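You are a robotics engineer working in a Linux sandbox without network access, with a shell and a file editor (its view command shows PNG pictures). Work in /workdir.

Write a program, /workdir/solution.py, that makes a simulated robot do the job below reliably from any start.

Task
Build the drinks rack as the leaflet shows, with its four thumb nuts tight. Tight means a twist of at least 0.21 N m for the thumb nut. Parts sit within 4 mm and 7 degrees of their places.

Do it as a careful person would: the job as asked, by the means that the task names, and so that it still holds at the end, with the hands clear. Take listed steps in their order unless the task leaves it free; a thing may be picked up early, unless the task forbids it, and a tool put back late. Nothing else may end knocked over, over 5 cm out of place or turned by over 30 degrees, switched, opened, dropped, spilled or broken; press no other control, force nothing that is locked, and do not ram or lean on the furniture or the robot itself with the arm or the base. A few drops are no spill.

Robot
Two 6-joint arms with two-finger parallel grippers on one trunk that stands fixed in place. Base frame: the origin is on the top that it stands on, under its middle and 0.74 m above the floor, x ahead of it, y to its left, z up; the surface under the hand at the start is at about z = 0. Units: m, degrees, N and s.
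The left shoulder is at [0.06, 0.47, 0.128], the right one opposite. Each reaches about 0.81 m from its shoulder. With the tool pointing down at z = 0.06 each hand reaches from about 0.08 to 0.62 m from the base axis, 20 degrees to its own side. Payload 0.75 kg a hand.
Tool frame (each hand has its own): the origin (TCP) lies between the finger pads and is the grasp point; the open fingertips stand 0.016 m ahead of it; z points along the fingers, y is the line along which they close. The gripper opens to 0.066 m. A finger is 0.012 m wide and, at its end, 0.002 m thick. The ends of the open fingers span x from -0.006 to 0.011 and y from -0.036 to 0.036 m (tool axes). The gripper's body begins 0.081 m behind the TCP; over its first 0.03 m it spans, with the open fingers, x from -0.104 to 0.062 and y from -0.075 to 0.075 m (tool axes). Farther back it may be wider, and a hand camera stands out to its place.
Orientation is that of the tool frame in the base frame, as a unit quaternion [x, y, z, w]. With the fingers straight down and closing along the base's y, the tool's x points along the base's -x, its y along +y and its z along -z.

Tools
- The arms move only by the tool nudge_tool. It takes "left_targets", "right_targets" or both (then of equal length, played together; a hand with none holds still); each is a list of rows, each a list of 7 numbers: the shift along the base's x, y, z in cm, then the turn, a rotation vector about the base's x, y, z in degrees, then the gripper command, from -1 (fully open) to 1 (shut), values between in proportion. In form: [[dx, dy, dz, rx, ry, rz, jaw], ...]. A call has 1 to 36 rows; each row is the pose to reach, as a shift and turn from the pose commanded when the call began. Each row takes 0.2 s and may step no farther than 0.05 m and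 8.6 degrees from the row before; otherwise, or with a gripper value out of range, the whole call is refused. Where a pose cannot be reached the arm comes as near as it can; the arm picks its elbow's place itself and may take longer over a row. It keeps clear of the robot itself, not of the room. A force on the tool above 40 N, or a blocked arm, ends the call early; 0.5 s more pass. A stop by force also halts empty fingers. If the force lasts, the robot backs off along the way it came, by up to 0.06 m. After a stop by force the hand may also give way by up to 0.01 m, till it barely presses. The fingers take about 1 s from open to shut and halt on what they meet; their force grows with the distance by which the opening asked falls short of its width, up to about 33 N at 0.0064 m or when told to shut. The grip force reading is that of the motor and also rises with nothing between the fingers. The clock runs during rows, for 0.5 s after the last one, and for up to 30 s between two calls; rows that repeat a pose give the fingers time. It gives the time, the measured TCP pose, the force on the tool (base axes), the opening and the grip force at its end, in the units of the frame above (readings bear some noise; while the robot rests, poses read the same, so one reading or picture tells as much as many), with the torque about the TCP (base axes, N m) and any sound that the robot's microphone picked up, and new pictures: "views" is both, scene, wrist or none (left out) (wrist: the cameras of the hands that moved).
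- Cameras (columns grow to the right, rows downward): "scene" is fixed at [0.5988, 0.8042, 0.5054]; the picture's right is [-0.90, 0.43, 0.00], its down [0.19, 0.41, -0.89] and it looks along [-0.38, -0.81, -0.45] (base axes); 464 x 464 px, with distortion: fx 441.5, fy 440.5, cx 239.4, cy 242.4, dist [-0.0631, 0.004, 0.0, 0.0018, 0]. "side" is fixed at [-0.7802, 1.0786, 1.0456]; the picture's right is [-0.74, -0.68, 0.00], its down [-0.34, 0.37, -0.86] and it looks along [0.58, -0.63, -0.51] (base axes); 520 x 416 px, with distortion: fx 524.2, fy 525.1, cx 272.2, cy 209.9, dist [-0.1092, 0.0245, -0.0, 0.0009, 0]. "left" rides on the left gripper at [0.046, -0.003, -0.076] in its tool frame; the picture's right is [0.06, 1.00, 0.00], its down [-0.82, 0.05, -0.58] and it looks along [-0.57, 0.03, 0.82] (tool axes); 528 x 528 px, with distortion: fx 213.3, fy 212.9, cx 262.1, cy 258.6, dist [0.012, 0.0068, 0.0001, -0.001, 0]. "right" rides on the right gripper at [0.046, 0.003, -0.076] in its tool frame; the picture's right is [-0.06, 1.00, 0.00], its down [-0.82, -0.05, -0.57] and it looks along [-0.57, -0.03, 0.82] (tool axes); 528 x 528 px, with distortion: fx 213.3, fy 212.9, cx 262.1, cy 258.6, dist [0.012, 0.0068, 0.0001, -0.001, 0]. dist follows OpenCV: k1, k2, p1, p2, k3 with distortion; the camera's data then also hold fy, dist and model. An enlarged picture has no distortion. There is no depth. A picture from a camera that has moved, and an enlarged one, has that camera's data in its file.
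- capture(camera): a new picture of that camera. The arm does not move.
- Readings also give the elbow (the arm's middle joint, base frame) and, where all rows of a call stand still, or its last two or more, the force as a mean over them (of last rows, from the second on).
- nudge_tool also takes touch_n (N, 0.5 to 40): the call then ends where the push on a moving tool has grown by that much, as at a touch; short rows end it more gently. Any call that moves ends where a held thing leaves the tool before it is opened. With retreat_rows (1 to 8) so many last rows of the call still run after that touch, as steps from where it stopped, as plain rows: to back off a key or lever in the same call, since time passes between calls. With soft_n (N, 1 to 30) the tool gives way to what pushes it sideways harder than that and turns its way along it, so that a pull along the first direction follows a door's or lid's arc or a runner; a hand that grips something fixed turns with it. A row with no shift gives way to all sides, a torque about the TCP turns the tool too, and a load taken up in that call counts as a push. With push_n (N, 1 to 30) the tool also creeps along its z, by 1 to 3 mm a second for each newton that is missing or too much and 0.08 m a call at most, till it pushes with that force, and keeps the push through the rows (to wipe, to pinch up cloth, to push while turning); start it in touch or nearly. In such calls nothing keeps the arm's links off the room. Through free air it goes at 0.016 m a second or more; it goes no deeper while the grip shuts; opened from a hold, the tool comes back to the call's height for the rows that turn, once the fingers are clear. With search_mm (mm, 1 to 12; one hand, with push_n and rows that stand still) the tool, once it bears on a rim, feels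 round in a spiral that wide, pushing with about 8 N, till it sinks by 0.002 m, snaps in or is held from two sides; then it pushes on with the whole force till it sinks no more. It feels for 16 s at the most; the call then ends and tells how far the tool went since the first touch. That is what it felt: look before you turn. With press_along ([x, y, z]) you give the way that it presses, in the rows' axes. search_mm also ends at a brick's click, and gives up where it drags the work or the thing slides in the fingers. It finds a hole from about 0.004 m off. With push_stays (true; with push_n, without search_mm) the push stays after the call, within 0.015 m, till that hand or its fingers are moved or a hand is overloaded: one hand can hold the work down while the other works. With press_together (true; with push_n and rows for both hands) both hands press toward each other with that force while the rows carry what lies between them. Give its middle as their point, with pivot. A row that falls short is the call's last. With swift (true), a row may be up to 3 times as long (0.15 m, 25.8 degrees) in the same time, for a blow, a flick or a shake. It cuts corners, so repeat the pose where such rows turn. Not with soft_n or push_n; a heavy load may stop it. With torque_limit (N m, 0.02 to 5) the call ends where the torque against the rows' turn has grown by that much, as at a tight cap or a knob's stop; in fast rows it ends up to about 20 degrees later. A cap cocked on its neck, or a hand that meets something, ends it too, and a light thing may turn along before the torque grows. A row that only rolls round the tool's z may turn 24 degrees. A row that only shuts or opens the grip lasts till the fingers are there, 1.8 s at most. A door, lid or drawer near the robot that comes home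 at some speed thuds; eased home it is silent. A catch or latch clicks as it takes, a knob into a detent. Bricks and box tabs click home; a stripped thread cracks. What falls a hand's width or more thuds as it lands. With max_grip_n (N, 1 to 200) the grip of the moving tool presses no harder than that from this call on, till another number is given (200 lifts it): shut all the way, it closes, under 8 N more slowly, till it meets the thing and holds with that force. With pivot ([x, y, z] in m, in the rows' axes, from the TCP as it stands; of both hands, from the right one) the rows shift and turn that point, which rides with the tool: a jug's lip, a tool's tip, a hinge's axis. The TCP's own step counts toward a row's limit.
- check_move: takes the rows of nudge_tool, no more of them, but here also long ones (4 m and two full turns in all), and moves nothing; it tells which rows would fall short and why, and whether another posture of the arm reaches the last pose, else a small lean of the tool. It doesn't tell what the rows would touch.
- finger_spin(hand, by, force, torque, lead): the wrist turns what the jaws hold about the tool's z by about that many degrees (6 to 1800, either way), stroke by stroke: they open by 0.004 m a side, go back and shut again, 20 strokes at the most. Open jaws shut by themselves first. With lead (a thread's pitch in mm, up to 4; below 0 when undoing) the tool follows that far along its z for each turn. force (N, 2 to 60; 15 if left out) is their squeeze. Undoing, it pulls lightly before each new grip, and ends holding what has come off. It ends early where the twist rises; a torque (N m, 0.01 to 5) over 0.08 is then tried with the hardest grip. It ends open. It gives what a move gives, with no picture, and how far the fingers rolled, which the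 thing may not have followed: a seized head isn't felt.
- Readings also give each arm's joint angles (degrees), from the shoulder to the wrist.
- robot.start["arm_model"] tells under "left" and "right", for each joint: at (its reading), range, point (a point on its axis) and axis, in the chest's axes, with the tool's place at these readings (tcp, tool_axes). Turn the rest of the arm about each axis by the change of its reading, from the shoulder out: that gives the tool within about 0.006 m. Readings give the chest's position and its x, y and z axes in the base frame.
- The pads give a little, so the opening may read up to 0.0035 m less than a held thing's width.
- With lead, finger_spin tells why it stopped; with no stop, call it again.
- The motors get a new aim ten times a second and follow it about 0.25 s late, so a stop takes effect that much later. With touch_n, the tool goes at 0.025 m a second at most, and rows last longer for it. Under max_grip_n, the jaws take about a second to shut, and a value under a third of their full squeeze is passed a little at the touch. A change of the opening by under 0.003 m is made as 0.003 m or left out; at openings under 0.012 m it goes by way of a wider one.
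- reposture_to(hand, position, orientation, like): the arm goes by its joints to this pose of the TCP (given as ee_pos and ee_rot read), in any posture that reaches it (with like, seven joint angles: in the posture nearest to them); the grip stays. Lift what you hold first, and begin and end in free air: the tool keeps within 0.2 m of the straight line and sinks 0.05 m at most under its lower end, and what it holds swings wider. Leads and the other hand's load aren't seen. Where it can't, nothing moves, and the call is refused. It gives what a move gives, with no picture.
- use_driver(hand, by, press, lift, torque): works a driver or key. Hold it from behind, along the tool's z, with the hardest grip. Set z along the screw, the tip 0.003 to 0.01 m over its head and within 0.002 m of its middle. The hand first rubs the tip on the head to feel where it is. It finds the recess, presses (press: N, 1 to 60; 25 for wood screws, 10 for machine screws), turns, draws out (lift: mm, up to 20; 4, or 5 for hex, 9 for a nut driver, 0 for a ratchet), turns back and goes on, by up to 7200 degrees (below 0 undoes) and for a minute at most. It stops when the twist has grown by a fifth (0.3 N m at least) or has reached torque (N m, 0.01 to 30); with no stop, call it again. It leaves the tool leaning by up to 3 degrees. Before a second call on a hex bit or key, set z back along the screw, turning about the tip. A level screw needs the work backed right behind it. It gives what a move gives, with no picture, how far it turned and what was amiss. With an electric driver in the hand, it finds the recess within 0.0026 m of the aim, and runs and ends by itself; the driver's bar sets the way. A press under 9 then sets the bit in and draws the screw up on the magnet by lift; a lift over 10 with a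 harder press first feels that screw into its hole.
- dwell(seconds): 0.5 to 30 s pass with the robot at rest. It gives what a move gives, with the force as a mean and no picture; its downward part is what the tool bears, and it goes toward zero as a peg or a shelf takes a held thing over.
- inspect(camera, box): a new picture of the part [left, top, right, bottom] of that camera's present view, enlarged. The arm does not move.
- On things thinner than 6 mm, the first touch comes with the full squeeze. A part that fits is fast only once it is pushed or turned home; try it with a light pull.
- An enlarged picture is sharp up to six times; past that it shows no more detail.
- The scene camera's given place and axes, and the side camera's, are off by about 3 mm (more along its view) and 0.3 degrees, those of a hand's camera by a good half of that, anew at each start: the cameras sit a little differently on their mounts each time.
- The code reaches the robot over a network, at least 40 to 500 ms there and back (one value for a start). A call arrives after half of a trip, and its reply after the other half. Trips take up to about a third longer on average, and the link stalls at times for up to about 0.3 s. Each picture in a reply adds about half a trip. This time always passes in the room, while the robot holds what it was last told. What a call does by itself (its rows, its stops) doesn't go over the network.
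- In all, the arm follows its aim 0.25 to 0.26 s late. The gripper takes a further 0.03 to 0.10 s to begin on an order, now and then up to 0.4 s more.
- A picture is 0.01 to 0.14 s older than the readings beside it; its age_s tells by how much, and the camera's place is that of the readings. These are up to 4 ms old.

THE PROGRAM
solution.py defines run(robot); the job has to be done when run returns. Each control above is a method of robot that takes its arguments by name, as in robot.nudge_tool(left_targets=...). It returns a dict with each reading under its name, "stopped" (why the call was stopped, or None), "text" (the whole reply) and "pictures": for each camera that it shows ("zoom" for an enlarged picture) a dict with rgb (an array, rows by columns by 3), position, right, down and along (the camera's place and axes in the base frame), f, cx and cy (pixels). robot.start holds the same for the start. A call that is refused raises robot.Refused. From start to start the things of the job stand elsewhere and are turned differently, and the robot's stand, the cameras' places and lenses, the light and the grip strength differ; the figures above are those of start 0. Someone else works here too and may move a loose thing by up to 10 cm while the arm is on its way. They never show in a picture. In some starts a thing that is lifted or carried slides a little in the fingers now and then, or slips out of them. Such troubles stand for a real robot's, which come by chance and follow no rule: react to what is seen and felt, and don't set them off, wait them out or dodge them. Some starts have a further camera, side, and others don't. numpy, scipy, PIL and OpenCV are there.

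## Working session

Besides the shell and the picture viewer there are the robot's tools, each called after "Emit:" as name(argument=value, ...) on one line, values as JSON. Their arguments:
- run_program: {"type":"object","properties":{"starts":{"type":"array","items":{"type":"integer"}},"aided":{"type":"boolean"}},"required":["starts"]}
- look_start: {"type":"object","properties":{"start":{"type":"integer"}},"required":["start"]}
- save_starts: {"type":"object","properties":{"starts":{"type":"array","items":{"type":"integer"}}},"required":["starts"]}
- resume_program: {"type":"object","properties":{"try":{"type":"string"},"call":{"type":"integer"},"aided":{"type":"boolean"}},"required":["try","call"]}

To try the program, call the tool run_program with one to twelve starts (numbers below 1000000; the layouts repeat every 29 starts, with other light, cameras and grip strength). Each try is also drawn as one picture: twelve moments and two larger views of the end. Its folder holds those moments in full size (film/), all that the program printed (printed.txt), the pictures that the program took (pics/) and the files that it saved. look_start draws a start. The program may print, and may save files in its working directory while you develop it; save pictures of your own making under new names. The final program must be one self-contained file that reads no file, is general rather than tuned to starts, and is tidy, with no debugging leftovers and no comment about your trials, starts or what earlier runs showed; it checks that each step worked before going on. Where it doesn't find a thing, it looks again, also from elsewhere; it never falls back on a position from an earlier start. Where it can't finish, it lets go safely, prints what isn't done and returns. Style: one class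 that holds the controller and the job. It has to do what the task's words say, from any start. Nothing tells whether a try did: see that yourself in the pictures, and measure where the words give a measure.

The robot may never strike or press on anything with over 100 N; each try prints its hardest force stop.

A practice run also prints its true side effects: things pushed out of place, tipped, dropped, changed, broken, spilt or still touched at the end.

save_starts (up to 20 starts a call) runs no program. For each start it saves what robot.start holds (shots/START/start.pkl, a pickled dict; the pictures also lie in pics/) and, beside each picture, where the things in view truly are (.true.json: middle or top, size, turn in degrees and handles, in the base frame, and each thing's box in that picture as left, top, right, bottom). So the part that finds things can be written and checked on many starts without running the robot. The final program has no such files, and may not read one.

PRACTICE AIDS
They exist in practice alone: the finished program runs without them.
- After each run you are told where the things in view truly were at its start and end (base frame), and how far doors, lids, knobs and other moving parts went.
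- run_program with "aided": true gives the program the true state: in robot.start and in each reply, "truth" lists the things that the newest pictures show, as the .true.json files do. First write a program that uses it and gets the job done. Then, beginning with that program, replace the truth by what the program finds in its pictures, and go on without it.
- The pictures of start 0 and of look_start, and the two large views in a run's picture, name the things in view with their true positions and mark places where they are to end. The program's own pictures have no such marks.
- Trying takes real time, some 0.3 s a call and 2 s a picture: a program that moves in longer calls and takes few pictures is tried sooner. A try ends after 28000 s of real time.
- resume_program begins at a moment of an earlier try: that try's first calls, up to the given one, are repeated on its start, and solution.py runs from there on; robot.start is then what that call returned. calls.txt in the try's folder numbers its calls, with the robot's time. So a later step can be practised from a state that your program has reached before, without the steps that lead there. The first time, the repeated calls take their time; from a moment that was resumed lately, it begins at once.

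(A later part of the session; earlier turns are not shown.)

```bash
cd /workdir; cat dev/sight.py dev/core.py
```

```text
from shapes import *

# ---------------------------------------------------------------- matching shapes to pictures
# A scene is a list of (shape, pose in the camera's frame).

POINT_GAP = 6
CONTRAST = np.array([[1 / 3, 1 / 3, 1 / 3], [1.2, -1.2, 0], [.7, .7, -1.4]], np.float32).T


def project(view, points):
    return points[..., :2] / points[..., 2:] * view.f + view.centre


def rays(view, pixels):
    pixels = np.asarray(pixels, float)
    return np.concatenate([(pixels - view.centre) / view.f, np.ones(pixels.shape[:-1] + (1,))], -1)


def cast(scene, directions, up):
    """Depth, shaded colour and scene index of what each ray meets first."""
    count = len(directions)
    depth, colour, who = np.full(count, np.inf), np.full((count, 3), np.nan), np.full(count, -1)
    for k, (form, T) in enumerate(scene):
        eye, way = -T[:3, 3] @ T[:3, :3], directions @ T[:3, :3] + 1e-9
        a, b = (form.low - 1e-4 - eye) / way, (form.high + 1e-4 - eye) / way
        near, far = np.minimum(a, b).max(1), np.maximum(a, b).min(1)
        i = np.flatnonzero((near < far) & (far > 0) & (near < depth))
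        if not len(i):
            continue
        slope = (way[i] @ form.planes[:, :3].T).astype(np.float32)
        slope[slope == 0] = 1e-12
        reach = (form.planes[:, 3] - form.planes[:, :3] @ eye).astype(np.float32) / slope
        entry = np.where(slope < 0, reach, -np.inf)
        near = np.maximum.reduceat(entry, form.first, 1)
        far = np.minimum.reduceat(np.where(slope < 0, np.inf, reach), form.first, 1)
        near[(near > far) | (near <= 0)] = np.inf
        hit = near.min(1) < depth[i]
        face = np.where(form.owner == near[hit].argmin(1)[:, None], entry[hit], -np.inf).argmax(1)
        light = .6 + .4 * np.clip(form.planes[face, :3] @ (up @ T[:3, :3]), 0, 1)
        depth[i[hit]], colour[i[hit]], who[i[hit]] = near[hit].min(1), form.colours[face] * light[:, None], k
    return depth, colour, who


def outline(view, scene, which, most=2400):
    """Points on the edges of the shapes `which` that should show, with the contrast expected across each."""
    found = []
    for k in which:
        form, T = scene[k]
        front = (form.planes[:, :3] @ (-T[:3, 3] @ T[:3, :3]) > form.planes[:, 3])[form.faces]
        normals = form.planes[form.faces, :3] @ T[:3, :3].T
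        bend = (normals[:, 0] * normals[:, 1]).sum(1)
        shown = front.any(1) & (~front.all(1) | (bend < .85))
        ends, crease, corner = apply(T, form.edges[shown]), front.all(1)[shown], normals[shown].sum(1)
        run = ends[:, 1] - ends[:, 0]
        outward = unit(np.where(crease[:, None], corner, np.cross(ends[:, 0], run)))
        outward *= np.sign((outward * corner).sum(1))[:, None]
        inset = form.rounding[shown, None] * (outward - corner / (1 + bend[shown, None]))
        count = np.linalg.norm(run, axis=1) * view.f / np.maximum(ends[:, :, 2].mean(1), .05) / POINT_GAP
        count = np.clip(count, 1, 150).astype(int)
        j = np.repeat(np.arange(len(ends)), count)
        share = (np.arange(count.sum()) - np.repeat(np.cumsum(count) - count, count) + .5) / count[j]
        found.append(np.c_[ends[j, 0] + share[:, None] * run[j], run[j], inset[j], crease[j], np.full(len(j), k)])
    found = np.concatenate(found)
    found = found[found[:, 2] > .02]
    pixels = project(view, found[:, :3])
    inside = np.flatnonzero(((pixels > 3) & (pixels < view.size - 4)).all(1))
    inside = inside[np.linspace(0, len(inside) - 1, min(len(inside), most)).astype(int)]
    points, run, inset, crease, owner = np.split(found[inside], [3, 6, 9, 10], 1)
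    pixels = pixels[inside]
    across = unit((project(view, points + 1e-3 * run) - pixels)[:, ::-1] * [-1, 1])
    depth, colour, who = cast(scene, rays(view, np.r_[pixels - 1.5 * across, pixels + 1.5 * across, pixels]), view.up)
    before, after, _ = np.log(colour.reshape(3, -1, 3) + 8)
    change = (after - before) @ CONTRAST
    strength = np.linalg.norm(change, axis=1)
    keep = ((depth.reshape(3, -1)[2] > points[:, 2] - 5e-4) & (strength > .15)
            & (who.reshape(3, -1)[:2] == owner[:, 0]).any(0))
    points = (points + inset)[keep]
    return Record(points=points, pixels=project(view, points), across=across[keep], change=unit(change[keep]),
                  strength=np.maximum(strength[keep], .25), crease=crease[keep, 0] > 0)


def edge_peaks(view, edge, reach):
    """Offsets and weights of the matching colour steps across each outline point."""
    steps = np.arange(-reach - 3, reach + 4)
    along, profile = edge.across[:, ::-1] * [1, -1], 0
    for k in range(-2, 3):
        at = ((edge.pixels + k * along)[:, None] + steps[:, None] * edge.across[:, None]).astype(np.float32)
        profile = profile + cv2.remap(view.image, at[..., 0], at[..., 1], cv2.INTER_LINEAR,
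                                      borderMode=cv2.BORDER_REPLICATE)
    rise = 2 * (profile[:, 3:-1] - profile[:, 1:-3]) / (profile[:, 4:] + profile[:, :-4])
    rise = np.einsum('psc,pc->ps', rise, edge.change @ CONTRAST.T)
    rise = np.maximum(rise, -rise * np.where(edge.crease, .7, .25)[:, None])
    a, b, c = rise[:, :-2], rise[:, 1:-1], rise[:, 2:]
    offset = steps[3:-3] + np.clip(.5 * (a - c) / np.minimum(a - 2 * b + c, -1e-6), -.5, .5)
    return offset, np.where((b >= a) & (b > c) & (b > .05), np.minimum(b / (.4 * edge.strength[:, None]), 1), 0)


def slide(view, edge, centre, doubt):
    """The likeliest pixels of the outline: each of a few bendings that doubt allows is slid over the picture."""
    root = np.linalg.cholesky(doubt)
    motion = image_motion(view, edge.points, centre) @ root
    shift = motion.mean(0)
    reach = float(np.clip(3 * np.linalg.norm(shift, axis=1).max(), 6, 110))
    stride = max(1, round(reach / 18))
    _, sizes, modes = np.linalg.svd((motion - shift).reshape(-1, 6) / np.sqrt(len(motion)), full_matrices=False)
    counts = np.minimum((sizes[:2] / max(stride, 1.5)).astype(int), (3, 2))
    image = np.log(cv2.GaussianBlur(view.image, (0, 0), .7 * stride + .3)[::stride, ::stride]) @ CONTRAST
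    reach = int(reach / stride)
    pad = reach + 40
    slopes = np.pad(np.dstack([cv2.Sobel(image, -1, 1, 0, scale=.25), cv2.Sobel(image, -1, 0, 1, scale=.25)]),
                    ((pad, pad), (pad, pad), (0, 0)))
    some = np.linspace(0, len(edge.pixels) - 1, min(len(edge.pixels), 150)).astype(int)
    weights = (np.c_[edge.change * edge.across[:, :1], edge.change * edge.across[:, 1:]]
               / (.25 * edge.strength[:, None]))[some].astype(np.float32)
    against = np.where(edge.crease[some], .6, -.3).astype(np.float32)
    moves = stride * np.dstack(np.meshgrid(*[np.arange(-reach, reach + 1)] * 2))
    spread = np.linalg.inv(shift @ shift.T + 9 * np.eye(2))
    places = []
    for amounts in product(*[np.arange(-n, n + 1) * 2.6 / (n + .5) for n in counts]):
        pixels = project(view, apply(twist(root @ (amounts @ modes[:2]), centre), edge.points))
        cells = np.clip(np.round(pixels[some] / stride).astype(int) + pad, reach, len(slopes) - reach - 1)
        score = np.array([slopes[y - reach:y + reach + 1, x - reach:x + reach + 1] @ w
                          for (x, y), w in zip(cells, weights)]).clip(-1, 1)
        score = np.where(score > 0, score, -score * against[:, None, None]).mean(0)
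        score -= .012 * (((moves @ spread) * moves).sum(2) + np.dot(amounts, amounts))
        best = np.unravel_index(score.argmax(), score.shape)
        places.append((score[best], pixels + moves[best]))
    return [pixels for _, pixels in sorted(places, key=lambda place: -place[0])[:4]]


def image_motion(view, points, centre):
    """How the pixels of points change with a twist about centre."""
    J = np.zeros((len(points), 2, 3))
    J[:, 0, 0] = J[:, 1, 1] = 1
    J[:, :, 2] = -points[:, :2] / points[:, 2:]
    J *= view.f / points[:, 2, None, None]
    return np.concatenate([J, np.cross((points - centre)[:, None], J)], 2)


def match(view, scene, which, centre, doubt):
    """The twist about centre, of covariance doubt, that lays the shapes `which` on the picture.

    Also gives the information that the picture holds on it, and the share of the outline that was found."""
    prior, first = np.linalg.inv(doubt), outline(view, scene, which)
    best = Record(step=np.zeros(6), information=0 * prior, score=0., count=len(first.points), edge=first)
    if best.count < 12:
        return best
    J = image_motion(view, first.points, centre)
    reach = 3 * np.sqrt(np.einsum('pia,ab,pib->pi', J, doubt, J).mean(0).max())
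    for goal in slide(view, first, centre, doubt) + [None] if reach > 8 else [None]:
        M, edge = np.eye(4), first
        for _ in range(3 * (goal is not None)):
            points = apply(M, first.points)
            J = image_motion(view, points, centre).reshape(-1, 6)
            pull = J.T @ (goal - project(view, points)).ravel() / len(points) - prior @ untwist(M, centre)
            M = twist(np.linalg.solve(J.T @ J / len(points) + prior, pull), centre) @ M
        for stage, widths in enumerate(((6, 4, 2.5) if reach > 8 else (4, 2.5), (2, 1.3, .8))):
            if stage or goal is not None:
                edge = outline(view, [(form, M @ T if k in which else T) for k, (form, T) in enumerate(scene)], which)
            if len(edge.points) < 12:
                break
            rest, each = apply(inverse(M), edge.points), np.arange(len(edge.points))
            offset, quality = edge_peaks(view, edge, int(3 * widths[0]) + 1)
            for width in np.repeat(widths, 3):
                points = apply(M, rest)
                miss = offset - ((project(view, points) - edge.pixels) * edge.across).sum(1)[:, None]
                weight = quality / (1 + (miss / width) ** 2 / 2) ** 2
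                miss, weight = miss[each, weight.argmax(1)], weight.max(1)
                J = (image_motion(view, points, centre) * edge.across[:, :, None]).sum(1)
                scaled = weight / (max(width, 1) ** 2 * max(1, len(weight) / 100))
                information = J.T @ (scaled[:, None] * J)
                pull = J.T @ (scaled * miss) - prior @ untwist(M, centre)
                M = twist(np.linalg.solve(information + prior, pull), centre) @ M
        else:
            edge.found = (np.abs(miss) < max(1.2, .35 * MM * view.f / points[:, 2].mean())) & (weight > .1)
            edge.at = project(view, apply(M, rest))
            if edge.found.mean() > best.score:
                best = Record(step=untwist(M, centre), information=information, score=edge.found.mean(),
                              count=len(miss), edge=edge)
            if best.score > .8:
                break
    return best
from sight import *

# ---------------------------------------------------------------- the arms' figures

JOINT_LOW = np.array([-150, -60, -69, -140, 14, -168]) * DEG
JOINT_HIGH = np.array([150, 66, 80, 140, 122, 168]) * DEG
STIFFNESS = np.array([43, 265, 227, 10.4, 37, 10.4])
FULL_OPEN = .066
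# What is estimated for each arm: joint offsets, the stand's place, the camera's mount, and
# joint offsets that hold only near the present posture.
OFFSET, STAND, MOUNT, LOCAL = slice(0, 6), slice(6, 12), slice(12, 18), slice(18, 24)
ARM_DOUBT = np.r_[np.array([1, 1, 1, 2.5, 2.5, 2.5]) * DEG, [5 * MM, 4 * MM, 2 * MM], [.35 * DEG] * 3,
                  [2 * MM] * 3, [.2 * DEG] * 3, np.array([.04, .04, .05, .12, .12, .12]) * DEG]
# A joint trails its command by: bias + direction * (friction + rubbing * |torque|) + give * torque.
TRAIL = np.array([[0, .26, 0, 0], [0, .15, .08, 0], [0, .35, 0, 0], [0, .13, 0, 0], [0, .1, 0, 0], [0, .28, 0, 0]]) * DEG
TRAIL_DOUBT = np.array([[.1, .1, 0, 0], [.6, .12, .03, .15], [.5, .1, 0, .1], [.3, .06, 0, 1], [.3, .06, 0, .6],
                        [.1, .1, 0, 0]]) * DEG


def doubts(across, height, tilt, yaw):
    """Standard deviations of a pose, given in mm and degrees."""
    return np.array([across * MM, across * MM, height * MM, tilt * DEG, tilt * DEG, yaw * DEG])


def middle_of(thing):
    return (thing.shape.low + thing.shape.high) / 2


def carry_over(T, centre):
    """Turns a small twist in the frame T into a twist about centre in the outer frame."""
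    R, A = T[:3, :3], np.zeros((6, 6))
    A[:3, :3] = A[3:, 3:] = R
    A[:3, 3:] = np.cross(R.T, centre - T[:3, 3]).T
    return A


class Core:
    def wake_up(self, robot):
        self.robot = robot
        self.everything, self.caution = [], 0
        self.doubt = np.zeros((0, 0))
        self.left, self.right = self.arms = [self.new_arm(name) for name in ('left', 'right')]
        self.take_readings(robot.start)
        for arm in self.arms:
            picture = robot.start['pictures'][arm.name]
            arm.mount = inverse(pose(arm.shoulder) @ links(arm.q)[6]) @ self.camera_pose(picture)
            arm.lens = Record(f=picture['f'], centre=np.array([picture['cx'], picture['cy']]),
                              size=len(picture['rgb']))
            arm.seen_at = arm.q

    def log(self, *a):
        pass

    # ------------------------------------------------------------ what is believed

    def new_states(self, deviations):
        start = len(self.doubt)
        self.doubt = np.pad(self.doubt, (0, len(deviations)))
        self.doubt[start:, start:] = np.diag(deviations ** 2)
        return np.arange(start, len(self.doubt))

    def new_arm(self, name):
        start = self.robot.start
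        shoulder = np.add(start['chest position'], start['arm_model'][name]['point'][1])
        return Record(name=name, kind='arm', shoulder=shoulder, shape=SHAPES['grasp'], T=None, aim=None, rest=None, lost=True,
                      errors=np.zeros(len(ARM_DOUBT)), states=self.new_states(ARM_DOUBT), opening=FULL_OPEN,
                      fingers_seen=False, casts=[], idle=[.07], trail=TRAIL.copy(),
                      trail_doubt=np.array([np.diag(row ** 2) for row in TRAIL_DOUBT]))

    def new_thing(self, kind, T=None, deviations=np.zeros(6), parent=None):
        thing = Record(kind=kind, shape=SHAPES[kind], states=self.new_states(np.zeros(6)), parent=None, T=None,
                       last=None, errand=None, fallen=False)
        self.everything.append(thing)
        if T is not None:
            self.believe(thing, T, deviations, parent)
        return thing

    @property
    def things(self):
        """The things whose place is known."""
        return [thing for thing in self.everything if self.known(thing)]

    def known(self, thing):
        return thing is None or thing.kind == 'arm' or thing.T is not None and self.known(thing.parent)

    def believe(self, thing, T, deviations, parent=None, frame=None):
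        """Sets a thing at T in its parent, forgetting what was known of its pose."""
        thing.T, thing.parent = T, parent
        self.doubt[thing.states] = self.doubt[:, thing.states] = 0
        self.loosen(thing, deviations, frame)

    def loosen(self, thing, deviations, frame=None):
        """Adds to the doubt on a thing's pose; the deviations hold in frame (the parent's axes at the thing)."""
        A = carry_over(inverse(thing.T) @ (pose(thing.T[:3, 3]) if frame is None else frame), np.zeros(3))
        self.doubt[np.ix_(thing.states, thing.states)] += A * deviations ** 2 @ A.T

    def lose(self, thing, fallen=False):
        thing.last, thing.T, thing.parent = self.where(thing), None, None
        thing.fallen |= bool(fallen)

    def held(self, arm):
        return next((thing for thing in self.things if thing.parent is arm), None)

    @staticmethod
    def holds(arm):
        return max(arm.grip.width - 4.5 * MM, MM) < arm.width < arm.grip.width + 3 * MM

    def where(self, thing):
        if thing is None:
            return np.eye(4)
        return self.frames(thing, thing.q)[6] if thing.kind == 'arm' else self.where(thing.parent) @ thing.T

    def family(self, thing):
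        """The thing with all that stands on it, or an arm with what it holds."""
        return [thing] + [t for child in self.things if child.parent is thing for t in self.family(child)]

    def stand(self, arm):
        return pose(arm.shoulder) @ twist(arm.errors[STAND])

    def frames(self, arm, q):
        """Where the links and the tool truly are when the joints read q."""
        return self.stand(arm) @ np.array(links(q + arm.errors[OFFSET] + arm.errors[LOCAL]))

    def posture(self, arm, T, margin=0.):
        """The joint readings that truly bring the tool to T, or None if it is out of reach."""
        q = joints_for(inverse(self.stand(arm)) @ T)
        if q is not None:
            q = q - arm.errors[OFFSET] - arm.errors[LOCAL]
            if (q > JOINT_LOW + margin).all() and (q < JOINT_HIGH - margin).all():
                return q
        return None

    def sensitivity(self, thing, centre):
        """How a thing or a tool moves (a twist about centre) with each of the estimated figures."""
        J = np.zeros((6, len(self.doubt)))
        while thing is not None and thing.kind != 'arm':
            J[:, thing.states] = carry_over(self.where(thing), centre)
            thing = thing.parent
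        if thing is not None:
            joints = np.array([carry_over(T, centre)[:, 3 + axis]
                               for T, axis in zip(self.frames(thing, thing.q), JOINT_AXES)]).T
            J[:, thing.states[OFFSET]] = J[:, thing.states[LOCAL]] = joints
            J[:, thing.states[STAND]] = carry_over(self.stand(thing), centre)
        return J

    # ------------------------------------------------------------ seeing

    @staticmethod
    def camera_pose(picture):
        U, _, V = np.linalg.svd(np.c_[picture['right'], picture['down'], picture['along']])
        return pose(picture['position'], U @ V)

    def camera(self, arm, tool=None):
        return (self.where(arm) if tool is None else tool) @ arm.mount @ twist(arm.errors[MOUNT])

    def photograph(self, arm, points=None, border=.012):
        """A picture of the hand's camera, enlarged to show the given points."""
        size = arm.lens.size
        box = [0, 0, size, size]
        if points is not None:
            points = apply(inverse(self.camera(arm)), points)
            points[:, 2] = np.maximum(points[:, 2], .02)
            pixels, extra = project(arm.lens, points), arm.lens.f * border / points[:, 2:]
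            low, high = np.clip((pixels - extra).min(0), 0, size), np.clip((pixels + extra).max(0), 0, size)
            side = int(np.clip((high - low).max(), size / 4, size))
            corner = np.clip((low + high - side) / 2, 0, size - side).astype(int)
            box = [*corner.tolist(), *(corner + side).tolist()]
        picture = self.robot.inspect(camera=arm.name, box=box)['pictures']['zoom']
        q = joints_for(pose(-arm.shoulder) @ self.camera_pose(picture) @ inverse(arm.mount))
        arm.q = arm.q if q is None else q
        for each in self.arms:
            self.fade(each)
        view = Record(arm=arm, f=picture['f'], centre=np.array([picture['cx'], picture['cy']]),
                      size=np.array(picture['rgb'].shape[1::-1]), up=self.camera(arm)[2, :3],
                      image=cv2.GaussianBlur(picture['rgb'].astype(np.float32), (0, 0), .6) + 8)
        self.log('picture', view, picture)
        return view

    def fade(self, arm):
        """Forgets the local joint offsets as far as the arm has moved since the last picture."""
        keep, local = np.exp(-np.abs(arm.q - arm.seen_at).sum() / .5), arm.states[LOCAL]
        arm.seen_at = arm.q
        arm.errors[LOCAL] *= keep
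        self.doubt[local] *= keep
        self.doubt[:, local] *= keep
        self.doubt[local, local] += (1 - keep ** 2) * ARM_DOUBT[LOCAL] ** 2

    def other(self, arm):
        return self.right if arm is self.left else self.left

    def scene(self, arm, tool=None):
        """All known shapes in the frame of this hand's camera: the things first, then its own fingers."""
        other, tool = self.other(arm), self.where(arm) if tool is None else tool
        shapes = [(thing.shape, self.where(thing)) for thing in self.things]
        shapes += [(FINGERS[side], T @ pose((0, side * hand.width / 2, 0)))
                   for hand, T in ((arm, tool), (other, self.where(other))) for side in (-1, 1)]
        shapes += [(SHAPES['table'], np.eye(4)), (SHAPES['hand'], self.where(other))]
        to_camera = inverse(self.camera(arm, tool))
        return [(form, to_camera @ T) for form, T in shapes]

    def compare(self, view, thing):
        """Matches a thing with what stands on it, or the hand's own fingertips, to the picture."""
        arm, camera = view.arm, self.camera(view.arm)
        centre = apply(self.where(thing), middle_of(thing))
        J = self.sensitivity(thing, centre) - self.sensitivity(arm, centre)
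        J[:, arm.states[MOUNT]] -= carry_over(camera, centre)
        J = carry_over(pose(axes=camera[:3, :3].T), np.zeros(3)) @ J
        doubt = J @ self.doubt @ J.T + np.diag(doubts(.15, .25, .08, .08) ** 2)
        group = self.family(thing)
        which = [k for k, t in enumerate(self.things + [arm, arm]) if any(t is member for member in group)]
        fit = match(view, self.scene(arm), which, apply(inverse(camera), centre), doubt)
        fit.J, fit.doubt, fit.T = J, doubt, thing.T
        fit.surprise = np.sqrt(fit.step @ np.linalg.solve(doubt, fit.step))
        return fit

    def accept(self, fit):
        """Corrects all beliefs by a match."""
        prior = np.linalg.inv(fit.doubt)
        gain = self.doubt @ fit.J.T @ prior
        self.doubt -= gain @ (fit.doubt - np.linalg.inv(fit.information + prior)) @ gain.T
        self.doubt = (self.doubt + self.doubt.T) / 2
        change = gain @ fit.step
        for arm in self.arms:
            arm.errors += change[arm.states]
        for thing in self.things:
            thing.T = thing.T @ twist(change[thing.states])

    def measure(self, view, thing, guesses=(), least=.6, count=12, enough=1.):
        """Looks for a thing where it is believed to be, and at the guesses. True if the picture shows it."""
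        believed, best, thing.astray = thing.T, None, True
        for thing.T in (believed, *guesses):
            fit = self.compare(view, thing)
            fit.good = fit.score > least and fit.count >= count and fit.surprise < 6
            thing.astray &= fit.score < .35 and fit.count >= count
            self.log('measure', view, thing, fit)
            if fit.good and (best is None or fit.score > best.score + .02):
                best = fit
                if fit.score > enough:
                    break
        thing.T = believed if best is None else best.T
        if best is not None:
            self.accept(best)
        return best is not None

    # ------------------------------------------------------------ moving

    def take_readings(self, reply):
        for arm in self.arms:
            axes = Rotation.from_quat(reply[arm.name + '_ee_rot']).as_matrix()
            q = joints_for(pose(np.array(reply[arm.name + '_ee_pos']) - arm.shoulder, axes))
            arm.q = arm.q if q is None else q
            arm.width = reply[arm.name + '_gripper_width']
            arm.squeeze = reply[arm.name + '_finger_force']
        self.reply = reply

    def reposture(self, arm, q):
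        """Goes to q by an absolute command, after which the commanded pose is known again."""
        T = pose(arm.shoulder) @ links(q)[6]
        mirror = -1 if arm is self.left else 1
        like = np.array([mirror * q[0], q[1], 0, q[2] + np.pi / 2, mirror * q[3], q[4], mirror * q[5]]) / DEG
        self.take_readings(self.robot.reposture_to(
            hand=arm.name, position=T[:3, 3].tolist(), orientation=Rotation.from_matrix(T[:3, :3]).as_quat().tolist(),
            like=like.tolist()))
        arm.aim, arm.rest, arm.lost = q, q, False

    @staticmethod
    def trail_terms(q, direction):
        torque = gravity(q)
        return np.c_[np.ones(6), direction, direction * np.abs(torque), torque - [0, 3, 3.8, 0, 0, 0]]

    def resting_aim(self, arm, q=None):
        """The command that holds the arm at q, or where it is, with no joint straining against its friction."""
        q = arm.q if q is None else q
        return q + (arm.trail * self.trail_terms(q, np.zeros(6))).sum(1)

    @staticmethod
    def targets(origin, postures, opening):
        """Rows for the robot's tools: the shifts and turns from the posture origin to the postures."""
        origin = links(origin)[6]
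        return [[*(100 * (T - origin)[:3, 3]).tolist(), *(turn_of(T @ inverse(origin)) / DEG).tolist(),
                 1 - 2 * opening / FULL_OPEN] for T in (links(q)[6] for q in postures)]

    def play(self, arm, aims, **options):
        """Sends the commanded postures as rows. False if the arm was stopped on its way."""
        if arm.aim is None:
            arm.aim, arm.lost = self.resting_aim(arm), True
        rows, last = [], arm.aim
        for aim in aims:
            count, widest = 1, 8 * DEG if (aim - last)[:5].any() else 22 * DEG
            while True:
                poses = [links(last + (aim - last) * k / count)[6] for k in range(count + 1)]
                steps = np.array([np.r_[(b - a)[:3, 3], turn_of(b @ inverse(a))] for a, b in zip(poses, poses[1:])])
                size = max(np.linalg.norm(steps[:, :3], axis=1).max() / .045,
                           np.linalg.norm(steps[:, 3:], axis=1).max() / widest)
                if size < 1:
                    break
                count = int(count * size) + 1
            rows += [last + (aim - last) * (k + 1) / count for k in range(count)]
            last = aim
        while rows:
            targets = list(takewhile(lambda row: np.linalg.norm(row[3:6]) < 160,
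                                     self.targets(arm.aim, rows[:36], arm.opening)))
            reply = self.robot.nudge_tool(**{arm.name + '_targets': targets}, views='none', **options)
            self.take_readings(reply)
            arm.aim, rows = rows[len(targets) - 1], rows[len(targets):]
            self.log('reply', arm, reply)
            arm.stop = reply['stopped'] or ('out of reach' if 'out of reach' in reply['text'] else '')
            if "robot's body" in reply['text']:
                self.caution = min(self.caution + 3 * MM, 15 * MM)
            if arm.stop:
                arm.aim = None
                self.take_readings(self.robot.dwell(seconds=1))
                arm.rest = self.resting_aim(arm)
            thing = self.held(arm)
            if thing is not None and not self.holds(arm):
                self.lose(thing, fallen=True)
                raise RuntimeError(f'the {thing.kind} slipped out of the fingers')
            if arm.stop:
                return False
        return True

    def follow(self, arm, path, push=None, free=True):
        """Moves through the postures of path, leading each joint by what it is expected to trail.

        With push, the tool presses with that force at the end."""
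        start, last, aims, direction = arm.q, arm.q, [], np.zeros(6)
        for q in path:
            direction = np.clip(direction + (q - last) / (.04 * DEG), -1, 1)
            terms, last = self.trail_terms(q, direction), q
            aims.append(q + (arm.trail * terms).sum(1))
        if push is not None:
            lead = jacobian(last)[:3].T @ push / STIFFNESS
            aims += [aims[-1] + lead * share for share in (.5, 1, 1)]
        arm.rest = self.resting_aim(arm, last)
        if not self.play(arm, aims):
            return False
        if push is not None:
            arm.rest = self.resting_aim(arm)
        elif free:
            self.log('trail', arm, last, direction)
            for j in np.flatnonzero(np.abs(direction) == 1):
                doubt = arm.trail_doubt[j]
                doubt[0, 0] += (.04 * DEG) ** 2 + (.25 * DEG) ** 2 * min(np.abs(last - start).sum(), 1)
                gain = doubt @ terms[j] / (terms[j] @ doubt @ terms[j] + (.1 * DEG) ** 2)
                arm.trail[j] += gain * np.clip(last[j] - arm.q[j], -3 * DEG, 3 * DEG)
                doubt -= np.outer(gain, terms[j] @ doubt)
        return True
```

```bash
cd /workdir; cat dev/plan.py
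```

```text
from core import *

# ---------------------------------------------------------------- room taken up by an arm

def finger_points():
    """Points on one shut finger (on the side of +y), in the tool's frame."""
    points = []
    for z in np.linspace(16, -80, 13):
        low, high, inner, outer = (np.interp(-z, (-16, 40, 61, 82), row) for row in
                                   ((-2, -16, -21, -22), (10, 21, 28, 22), (0, 5, 5, 5), (2.5, 24, 28, 29)))
        points += [(x, y, z) for x in np.linspace(low, high, 2 if z > -8 else 4) for y in (inner, outer)]
    return np.array(points) * MM


FINGER_POINTS = finger_points()
# Balls (x, y, z, radius) round the gripper's body, in the tool's frame, and round the arm's links.
BODY_BALLS = np.array([(x, y, -95, 18) for x in (-12, 12) for y in range(-63, 64, 18)]
                      + [(x, y, z, 21) for x, z in ((-96, -110), (-74, -118), (-50, -122)) for y in (-10, 10)]
                      + [(48, 0, -85, 17), (32, 0, -92, 15), (0, 0, -130, 38), (0, 0, -160, 42), (0, 0, -195, 52)]) * MM
FOREARM_BALLS = np.array([(x, 0, 0, 48 if x > 170 or x < 40 else 32) for x in range(0, 300, 35)]) * MM
UPPER_BALLS = np.array([(0, 0, z, 42) for z in range(60, 301, 40)]) * MM
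# The robot keeps its hands off its own body: heights, and the radii of the barred zones there.
PEDESTAL_ZONE, MAST_ZONE = ((.09, .11, .18, .22), (.116, .06, .06, 0)), ((.045, .11), (.063, .03))
MAST_FOOT, MAST_LEAN = .08, 16 * DEG

TAG_COLOURS = ('green', 'blue', 'purple', 'red', 'orange', 'yellow')
SMALL = TAG_COLOURS + ('nut',)
PAD = np.array([3.5, 0, 8]) * MM
JOINT_REACH = np.array([.5, .5, .45, .25, .25, .18])
# Ways to grip: the part's axis along which the fingers close, its width there, the point down to
# which the fingertips go (mm), and how much less the grip is liked.
GRIPS = dict(
    divider=[(1, 5, (0, 0, 16), 0), (1, 5, (22, 0, 16), 1), (1, 5, (-22, 0, 16), 1), (1, 5, (0, 0, 26), 1)],
    post=[(axis, 20, (0, 0, z), cost) for axis in (0, 1) for z, cost in ((120, .5), (100, 0), (78, .2))],
    sign=[(0, 5, (0, 0, 18), 0), (0, 5, (0, 0, 32), 1)],
    deck=[(1, 12, (2, y, FLOOR + .8), 0) for y in (43, -43)],
    **{colour: [(0, 12, (0, 0, 11), 0), (1, 36, (0, 0, 11), 1.)] for colour in TAG_COLOURS})
NUT_WIDTH = 28.3 * MM
TURNS = dict(post=4, sign=1, deck=1, nut=6)
DEPTH = dict(divider=.012, sign=.012, post=.028, deck=.016, nut=.007, **{colour: .008 for colour in TAG_COLOURS})


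def hand_balls(opening, load=None):
    finger = FINGER_POINTS + (0, opening / 2, 0)
    points = np.r_[finger, finger * [1, -1, 1], np.zeros((0, 3)) if load is None else load]
    return np.r_[BODY_BALLS, np.c_[points, np.full(len(points), MM)]]


def pad_height(tilt):
    """How far the middle of the pads is over the fingertips' lowest corner, at a tilt in degrees."""
    return (8 * np.cos(tilt * DEG) + 5.5 * np.sin(abs(tilt) * DEG)) * MM


def grips_for(kind):
    """Tool poses in the part's frame."""
    if kind == 'nut':
        axes = [(pointing(yaw * DEG, tilt * DEG), tilt) for yaw in range(0, 360, 20) for tilt in (0, 20, 35)]
        return [Record(T=pose(.011 * UP - R @ PAD, R), width=NUT_WIDTH, cost=tilt / 30, tilt=tilt) for R, tilt in axes]
    grips = []
    for axis, width, point, cost in GRIPS[kind]:
        for yaw in (0, 180):
            for tilt in range(-80, 81, 10):
                axes = pointing((yaw + 90 * (1 - axis)) * DEG, tilt * DEG)
                pad = np.array(point) * MM + pad_height(tilt) * UP
                grips.append(Record(T=pose(pad - axes @ PAD, axes), width=width * MM, tilt=tilt,
                                    cost=cost + (tilt / 40) ** 2 * (1 if tilt > 0 else 1.5)))
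    return grips


def loose_grips(kind, T, floor, skews=(0,)):
    """Grips from above on a part that lies at T in any way, with the fingertips just over the floor."""
    low, high = SHAPES[kind].boxes[0]
    middle, corners = apply(T, (low + high) / 2), apply(T, SHAPES[kind].corners)
    ways = [UP, -UP] + [spin(2, yaw * DEG)[0] for yaw in range(0, 360, 30 if kind == 'nut' else 90)]
    shifts, grips = (0,) if kind == 'nut' else (0, .28, -.28), []
    for way, skew, tilt, shift in product(ways, skews, (0, 20, -20, 35, -35, 50, -50), shifts):
        closing = spin(2, skew * DEG) @ T[:3, :3] @ way
        width = np.ptp(corners @ closing)
        if width < FULL_OPEN - .004 and abs(closing[2]) < .4:
            across = unit(np.cross(closing, -UP))
            axes = np.c_[across, closing, np.cross(across, closing)] @ spin(1, tilt * DEG)
            pad = middle + shift * across * (np.abs(across @ T[:3, :3]) @ (high - low))
            pad[2] = max(pad[2], max(floor, corners[:, 2].min()) + pad_height(tilt) + 1.7 * MM)
            grips.append(Record(T=inverse(T) @ pose(pad - axes @ PAD, axes), width=width, tilt=tilt,
                                cost=(tilt / 30) ** 2 + abs(shift) + abs(skew) / 10))
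    return grips


def hull_points(form):
    """Points along the edges of a shape's boxes."""
    points = []
    for low, high in form.boxes:
        ticks = [np.linspace(a, b, int((b - a) / .02) + 2) for a, b in zip(low, high)]
        grid = np.stack(np.meshgrid(*ticks), -1).reshape(-1, 3)
        points.append(grid[((grid == low) | (grid == high)).sum(1) >= 2])
    return np.concatenate(points)


def awkwardness(q):
    _, _, elbow, forearm, pitch, roll = q / DEG
    return ((forearm / 70) ** 2 + (roll / 200) ** 2 + (max(0, 40 - pitch) / 20) ** 2
            + (max(0, -35 - elbow, elbow - 60) / 20) ** 2)


def hands_apart(first, second):
    """Whether two hands can grip one part at a time, and each of them come and go with open fingers."""
    for (a, b), back in product(((first, second), (second, first)), (0, .02, .04)):
        T = inverse(b.T) @ a.T @ pose((0, 0, -back))
        finger = np.concatenate([FINGER_POINTS + (0, a.width / 2 + spare, 0) for spare in (0, .009)])
        points = apply(T, np.r_[finger, finger * [1, -1, 1]])
        for side, form in FINGERS.items():
            outside = (points - (0, side * b.width / 2, 0)) @ form.planes[:, :3].T - form.planes[:, 3]
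            if np.maximum.reduceat(outside, form.first, 1).min() < 4 * MM:
                return False
        balls = np.r_[np.c_[points, np.zeros(len(points))], np.c_[apply(T, BODY_BALLS[:, :3]), BODY_BALLS[:, 3]]]
        if (cdist(balls[:, :3], BODY_BALLS[:, :3]) - balls[:, 3:] - BODY_BALLS[:, 3]).min() < .02:
            return False
    return True


class Planner(Core):
    def furnish(self):
        for arm in self.arms:
            self.new_thing('housing', pose(arm.shoulder * [1, 1, 0]))
        for kind, place in (('pedestal', self.left.shoulder), ('pedestal', self.right.shoulder), ('foot', UP)):
            for k in range(4):
                self.new_thing(kind, pose(place * [1, 1, 0], spin(2, k * np.pi / 4)))
        self.new_thing('mast', pose(MAST_FOOT * UP, spin(1, -MAST_LEAN)))
        self.random = np.random.default_rng(0)
        self.grips = {kind: grips_for(kind) for kind in DEPTH}

    def balls(self, arm, q, opening, load=None):
        """Balls round the hand with its load, the forearm and the upper arm."""
        frames = self.frames(arm, q)
        return [np.c_[apply(frames[link], balls[:, :3]), balls[:, 3]]
                for link, balls in ((6, hand_balls(opening, load)), (2, FOREARM_BALLS), (1, UPPER_BALLS))]

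    def load(self, arm):
        thing = self.held(arm)
        return None if thing is None else apply(thing.T, hull_points(thing.shape))

    def obstacles(self, arm, ignore=(), both=True):
        """What this arm has to keep clear of: the boxes of all things and, with both, the other arm."""
        skipped = list(ignore) + self.family(arm) + ([] if both else self.family(self.other(arm)))
        shapes = [(SHAPES[kind], np.eye(4)) for kind in ('table', 'room')]
        shapes += [(thing.shape, self.where(thing)) for thing in self.things if not any(thing is t for t in skipped)]
        if self.base.T is None or self.tray.T is None:
            shapes.append((SHAPES['clutter'], np.eye(4)))
        if self.deck.T is None and self.deck.fallen:
            shapes.append((SHAPES['heap'], self.deck.last))
        other = self.other(arm)
        return Record(centres=np.concatenate([apply(T, form.boxes.mean(1)) for form, T in shapes]),
                      axes=np.concatenate([np.tile(T[:3, :3], (len(form.boxes), 1, 1)) for form, T in shapes]),
                      halves=np.concatenate([(form.boxes[:, 1] - form.boxes[:, 0]) / 2 for form, _ in shapes]),
                      balls=np.concatenate(self.balls(other, other.q, other.width)) if both else None, guarded=True)

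    @staticmethod
    def gap(balls, room):
        """The least distance from the balls to the boxes, if it is under 5 cm."""
        middle = (balls[:, :3].min(0) + balls[:, :3].max(0)) / 2
        radius = (np.linalg.norm(balls[:, :3] - middle, axis=1) + balls[:, 3]).max()
        outside = np.abs(np.einsum('bi,bij->bj', middle - room.centres, room.axes)) - room.halves
        near = np.linalg.norm(np.maximum(outside, 0), axis=1) < radius + .05
        if not near.any():
            return .05
        outside = np.abs((balls[:, :3] - room.centres[near, None]) @ room.axes[near]) - room.halves[near, None]
        distance = np.sqrt((np.maximum(outside, 0) ** 2).sum(2).min(0))
        if not distance.all():
            distance += np.minimum(outside.max(2).min(0), 0)
        return min(.05, (distance - balls[:, 3]).min())

    def guard_gap(self, arm, q, opening):
        """How far a hand, as commanded, is outside the zones round the pedestal and the mast that are barred to it."""
        balls = hand_balls(opening)
        x, y, z = (apply(links(self.resting_aim(arm, q))[6], balls[:, :3]) + arm.shoulder).T
        pedestal = np.hypot(x - arm.shoulder[0], y - arm.shoulder[1]) - np.interp(z, *PEDESTAL_ZONE)
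        mast = np.hypot(x - np.minimum((MAST_FOOT - z) * np.tan(MAST_LEAN), 0), y) - np.interp(z, *MAST_ZONE)
        return (np.minimum(pedestal, mast) - balls[:, 3]).min() - self.caution

    def clearance(self, arm, q, room, opening, load=None):
        hand, forearm, upper = self.balls(arm, q, opening, load)
        gap = min(self.gap(balls, room) for balls in (hand, forearm, upper[2:]))
        if room.guarded and hand[:, 0].min() < .26:
            gap = min(gap, self.guard_gap(arm, q, opening))
        pairs = [(hand, upper)]
        if room.balls is not None:
            pairs.append((np.r_[hand[:len(BODY_BALLS)], hand[len(BODY_BALLS)::3], forearm, upper], room.balls[::2]))
        for a, b in pairs:
            gap = min(gap, (cdist(a[:, :3], b[:, :3]) - a[:, 3:] - b[:, 3]).min() - .02)
        return gap

    # ------------------------------------------------------------ paths

    def line(self, arm, start, end, step=.01, margin=0.):
        """Postures that take the tool straight from start to end, or None."""
        motion = untwist(end @ inverse(start), start[:3, 3])
        count = int(max(np.linalg.norm(motion[:3]) / step, np.linalg.norm(motion[3:]) / (6 * DEG))) + 1
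        path = [self.posture(arm, twist(motion * (k + 1) / count, start[:3, 3]) @ start, margin) for k in range(count)]
        if any(q is None for q in path) or np.abs(np.diff(path, axis=0)).max(initial=0) > 1:
            return None
        return path

    @staticmethod
    def between(a, b, step):
        """Postures on the straight way in joint space, about step metres apart."""
        count = int(np.linalg.norm((b - a) * JOINT_REACH) / step) + 1
        return [a + (b - a) * (k + 1) / count for k in range(count)]

    def detours(self, arm, goal):
        """Postures by way of which the arm may get to goal: at first those just over the straight way."""
        start, end = (self.frames(arm, q)[6] for q in (arm.q, goal))
        poses = [raised(T, height) for height in (.03, .06, .1, .14, .18, .22) for T in (start, end)]
        for spread in np.linspace(.5, 3, 240):
            along, turned = self.random.uniform(-.1, 1.1, 2)
            place = start[:3, 3] + along * (end - start)[:3, 3] + self.random.normal(size=3) * .04 * spread
            place[2] = max(start[2, 3], end[2, 3]) + self.random.uniform(-.02, .08) * spread
            poses.append(pose(place, turn(turned * turn_of(end @ inverse(start))) @ start[:3, :3]))
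        for k, T in enumerate(poses):
            T = self.eased(arm, T, 12)
            if T is not None:
                yield self.posture(arm, T)
            if k > 60:
                q = arm.q + (goal - arm.q) * self.random.uniform(-.1, 1.1, 6)
                q += (self.random.normal(size=6) * [.15, .2, .2, .15, .15, .15] - [0, .2, .1, 0, 0, 0]) * k / 100
                yield np.clip(q, JOINT_LOW, JOINT_HIGH)

    def route(self, arm, goal):
        """Corners of a short clear way through joint space to the posture goal, or None."""
        room, load, opening = self.obstacles(arm), self.load(arm), max(arm.opening, arm.width)
        ends = [(q, self.clearance(arm, q, room, opening, load)) for q in (arm.q, goal)]
        stops = [arm.q, goal]

        def free(q):
            wanted = min([.022] + [gap - MM + .02 * np.abs(q - end).max() for end, gap in ends])
            return self.clearance(arm, q, room, opening, load) > wanted

        @cache
        def joined(a, b):
            way = self.between(stops[a], stops[b], .015)
            return all(free(way[k]) for k in np.argsort([-(k & -k) for k in range(1, len(way) + 1)]))

        detours = filter(free, self.detours(arm, goal))
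        for count in (0, 35, 90):
            stops += islice(detours, count)
            spans = cdist(stops * JOINT_REACH, stops * JOINT_REACH) + .02
            queue, reached = [(0, 0, [0])], set()
            while queue:
                _, length, way = heappop(queue)
                if way[-1] in reached or len(way) > 1 and not joined(*way[-2:]):
                    continue
                if way[-1] == 1:
                    return [stops[k] for k in way[1:]]
                reached.add(way[-1])
                for k, span in enumerate(spans[way[-1]]):
                    heappush(queue, (length + span + spans[k, 1], length + span, way + [k]))
        return None

    # ------------------------------------------------------------ choosing grips

    def eased(self, arm, T, most=25):
        """T, leaned away from the shoulder as far as it takes to reach it; None if that is more than most."""
        axis = unit(np.cross(T[:3, 3] - arm.shoulder, UP))
        for lean in range(0, most + 1):
            leaned = pose(T[:3, 3], turn(axis * lean * DEG) @ T[:3, :3])
            if self.posture(arm, leaned, 2 * DEG) is not None:
                return leaned
        return None

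    def strain(self, arm, T, kind):
        """How awkward it is to set a part in, or take it out, with the tool at T; infinite if the arm can't."""
        q = self.posture(arm, T, 3 * DEG)
        if q is None:
            return np.inf
        above = self.eased(arm, raised(T, DEPTH[kind] + .004), 4) if kind == 'nut' else raised(T, DEPTH[kind] + .03)
        higher = None if above is None else self.posture(arm, above, 2 * DEG)
        if higher is None or np.abs(q - higher).max() > 1:
            return np.inf
        return awkwardness(q)

    def fits(self, arm, T, grip, room):
        """The widest of the usual openings with which the hand is clear at T and on its way out, or None."""
        poses = [self.eased(arm, P) for P in (T, raised(T, .04), T @ pose((0, 0, -.03)))]
        if all(P is not None for P in poses):
            for spare in (.018, .010):
                opening = min(grip.width + spare, FULL_OPEN)
                if all(self.clearance(arm, self.posture(arm, P), room, opening) > 0 for P in poses):
                    return opening
        return None

    def options(self, thing, places, grips):
        """The arms and grips that reach a thing at any of the places, the easiest first."""
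        found = [Record(arm=arm, grip=grip, place=T, cost=grip.cost + self.strain(arm, T @ grip.T, thing.kind))
                 for grip in grips for T in places if (T @ grip.T)[2, 2] < -.3 for arm in self.arms]
        return sorted((option for option in found if np.isfinite(option.cost)), key=lambda option: option.cost)

    def plan(self, thing, goals):
        """How to take a thing to one of the goals or else to a halt on the way, or None.

        Gives the arm and grip that take it and those that put it; they differ if it has to be stood up."""
        rooms = {arm.name: self.obstacles(arm, [thing], both=False) for arm in self.arms}
        here, grips, checked = self.where(thing), self.grips[thing.kind], {}

        def clear(option, place):
            arm, T = option.arm, place @ option.grip.T
            key = (arm.name, T.tobytes())
            if key not in checked:
                checked[key] = self.fits(arm, T, option.grip, rooms[arm.name]) is not None
            return checked[key]

        def best_clear(options, count):
            return list(islice((option for option in options if clear(option, option.place)), count))

        if here[2, 2] < .7:
            loose = loose_grips(thing.kind, here, self.floor(apply(here, middle_of(thing))))
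            takes, halts = best_clear(self.options(thing, [here], loose), 24), list(islice(self.halts(thing), 24))
            ends = [(halts, True), (goals, False)][::1 if thing.kind in SMALL else -1]
            return next(filter(None, (self.handover(thing, takes, self.options(thing, places, grips), clear, halt)
                                      for places, halt in ends)), None)
        takes = self.options(thing, [here], grips)
        puts = [put for put in self.options(thing, goals, grips) if thing.kind != 'nut' or put.grip.tilt == 0]
        pairs = sorted(((take, put) for take in takes for put in puts if take.arm is put.arm and take.grip is put.grip),
                       key=lambda pair: pair[0].cost + pair[1].cost)
        best = next((Record(take=take, put=put, place=put.place, cost=take.cost + put.cost, halt=False)
                     for take, put in pairs if clear(take, here) and clear(put, put.place)), None)
        if best is not None and best.cost < 9:
            return best
        takes, puts = best_clear(takes, 12), best_clear(puts, 12)
        for halt in islice(self.halts(thing), 150 if takes and puts else 0):
            legs = []
            for choices in (takes, puts):
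                ranked = sorted(((option.cost + self.strain(option.arm, halt @ option.grip.T, thing.kind), option)
                                 for option in choices), key=lambda entry: entry[0])
                legs.append([entry for entry in ranked if np.isfinite(entry[0])])
            if all(legs) and (best is None or 6 + legs[0][0][0] + legs[1][0][0] < best.cost - .2):
                legs = [next((entry for entry in leg if clear(entry[1], halt)), None) for leg in legs]
                if all(legs) and (best is None or 6 + legs[0][0] + legs[1][0] < best.cost):
                    take = legs[0][1]
                    best = Record(take=take, put=take, place=halt, cost=6 + legs[0][0] + legs[1][0], halt=True)
        return best

    def handover(self, thing, takes, puts, clear, halt):
        """A plan in which one hand takes a lying thing and holds it out for the other, or None."""
        pairs = sorted(((take, put) for take in takes for put in puts if take.arm is not put.arm),
                       key=lambda pair: pair[0].cost + pair[1].cost)
        apart, plans = {}, []
        for take, put in pairs:
            key = (take.arm.name, id(take.grip), id(put.grip))
            if key not in apart:
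                apart[key] = hands_apart(take.grip, put.grip)
            if apart[key] and clear(put, put.place):
                apart[key] = False
                cost, meeting = self.meeting(thing, take, put)
                plans.append(Record(take=take, put=put, meeting=meeting, place=put.place, halt=halt,
                                    cost=12 + take.cost + put.cost + cost))
            if len(plans) > 5 and any(np.isfinite(plan.cost) for plan in plans) or len(plans) > 40:
                break
        return min((plan for plan in plans if np.isfinite(plan.cost)), key=lambda plan: plan.cost, default=None)

    def meeting(self, thing, *hands):
        """The cost and the pose of the easiest place in the air where both hands can hold a thing."""
        best, points = (np.inf, None), hull_points(thing.shape)
        stations = [(hand.arm, hand.grip.T @ pose((0, 0, -back)), self.obstacles(hand.arm, [thing], both=False))
                    for hand in hands for back in (0, .08)]
        for axes in Rotation.random(700, self.random).as_matrix():
            T = pose(self.random.uniform((.12, -.12, .14), (.32, .12, .4)), axes)
            postures = [self.posture(arm, T @ tool, 6 * DEG) for arm, tool, _ in stations]
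            if all(q is not None for q in postures):
                cost = sum(map(awkwardness, postures)) / 2 + 10 * T[2, 3]
                if cost < best[0] and all(self.clearance(arm, q, room, FULL_OPEN, apply(inverse(tool), points)) > .035
                                          for q, (arm, tool, room) in zip(postures, stations)):
                    best = cost, T
        return best

    def floor(self, point):
        """The height of the plate, or of the table, that lies under a point."""
        for plate in (self.deck, self.base, self.tray):
            if plate.T is not None:
                T, (low, high) = self.where(plate), plate.shape.boxes[0]
                spot = apply(inverse(T), point)
                if (low < spot)[:2].all() and (spot < high)[:2].all() and spot[2] > high[2]:
                    return T[2, 3] + high[2]
        return 0

    def pinch(self, thing):
        """A grip, square or not, and a free spot to which a part can be taken with it; or None."""
        here, rooms = self.where(thing), {arm.name: self.obstacles(arm, [thing], both=False) for arm in self.arms}
        middle, top = apply(here, middle_of(thing)), max(np.r_[here[:3, :3].T, -here[:3, :3].T], key=lambda axis: axis[2])
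        rest = pose(axes=Rotation.align_vectors(UP, top)[0].as_matrix() @ here[:3, :3]) @ pose(-middle_of(thing))
        halts = list(islice(self.halts(thing, raised(rest, -apply(rest, thing.shape.corners)[:, 2].min())), 120))
        takes = self.options(thing, [here], loose_grips(thing.kind, here, self.floor(middle), (0, 15, -15, 30, -30, 45)))
        for take in takes:
            gap = self.guard_gap(take.arm, self.posture(take.arm, here @ take.grip.T), take.grip.width + .01)
            take.cost += self.random.uniform(0, 3) + max(8 - gap / MM, 0)
        for take in sorted(takes, key=lambda take: take.cost):
            arm, room = take.arm, rooms[take.arm.name]
            take.opening = self.fits(arm, here @ take.grip.T, take.grip, Record(**vars(room) | dict(guarded=False)))
            for k in self.random.permutation(len(halts)) if take.opening else ():
                T, take.place = halts[k] @ take.grip.T, halts[k]
                if self.strain(arm, T, thing.kind) < 3 and self.fits(arm, T, take.grip, room):
                    return take
        return None

    def halts(self, thing, rest=None):
        """Free poses on the table where a thing can be left as it rests (upright), those between the arms first."""
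        if thing.kind in ('divider', 'sign') and rest is None:
            return
        room, points = self.obstacles(self.left, [thing], both=False), hull_points(thing.shape)
        for field in ('centres', 'axes', 'halves'):
            setattr(room, field, getattr(room, field)[1:])
        spots = [(x, y, 0) for x in np.arange(.08, .5, .03) for y in np.arange(-.42, .43, .03)]
        for spot in sorted(spots, key=lambda spot: np.hypot(spot[0] - .17, 2 * spot[1])):
            for yaw in range(0, 360, 90 if thing.kind == 'nut' else 30):
                T = pose(spot, spin(2, yaw * DEG)) @ (np.eye(4) if rest is None else rest)
                if self.gap(np.c_[apply(T, points), np.zeros(len(points))], room) > .025:
                    yield T
```

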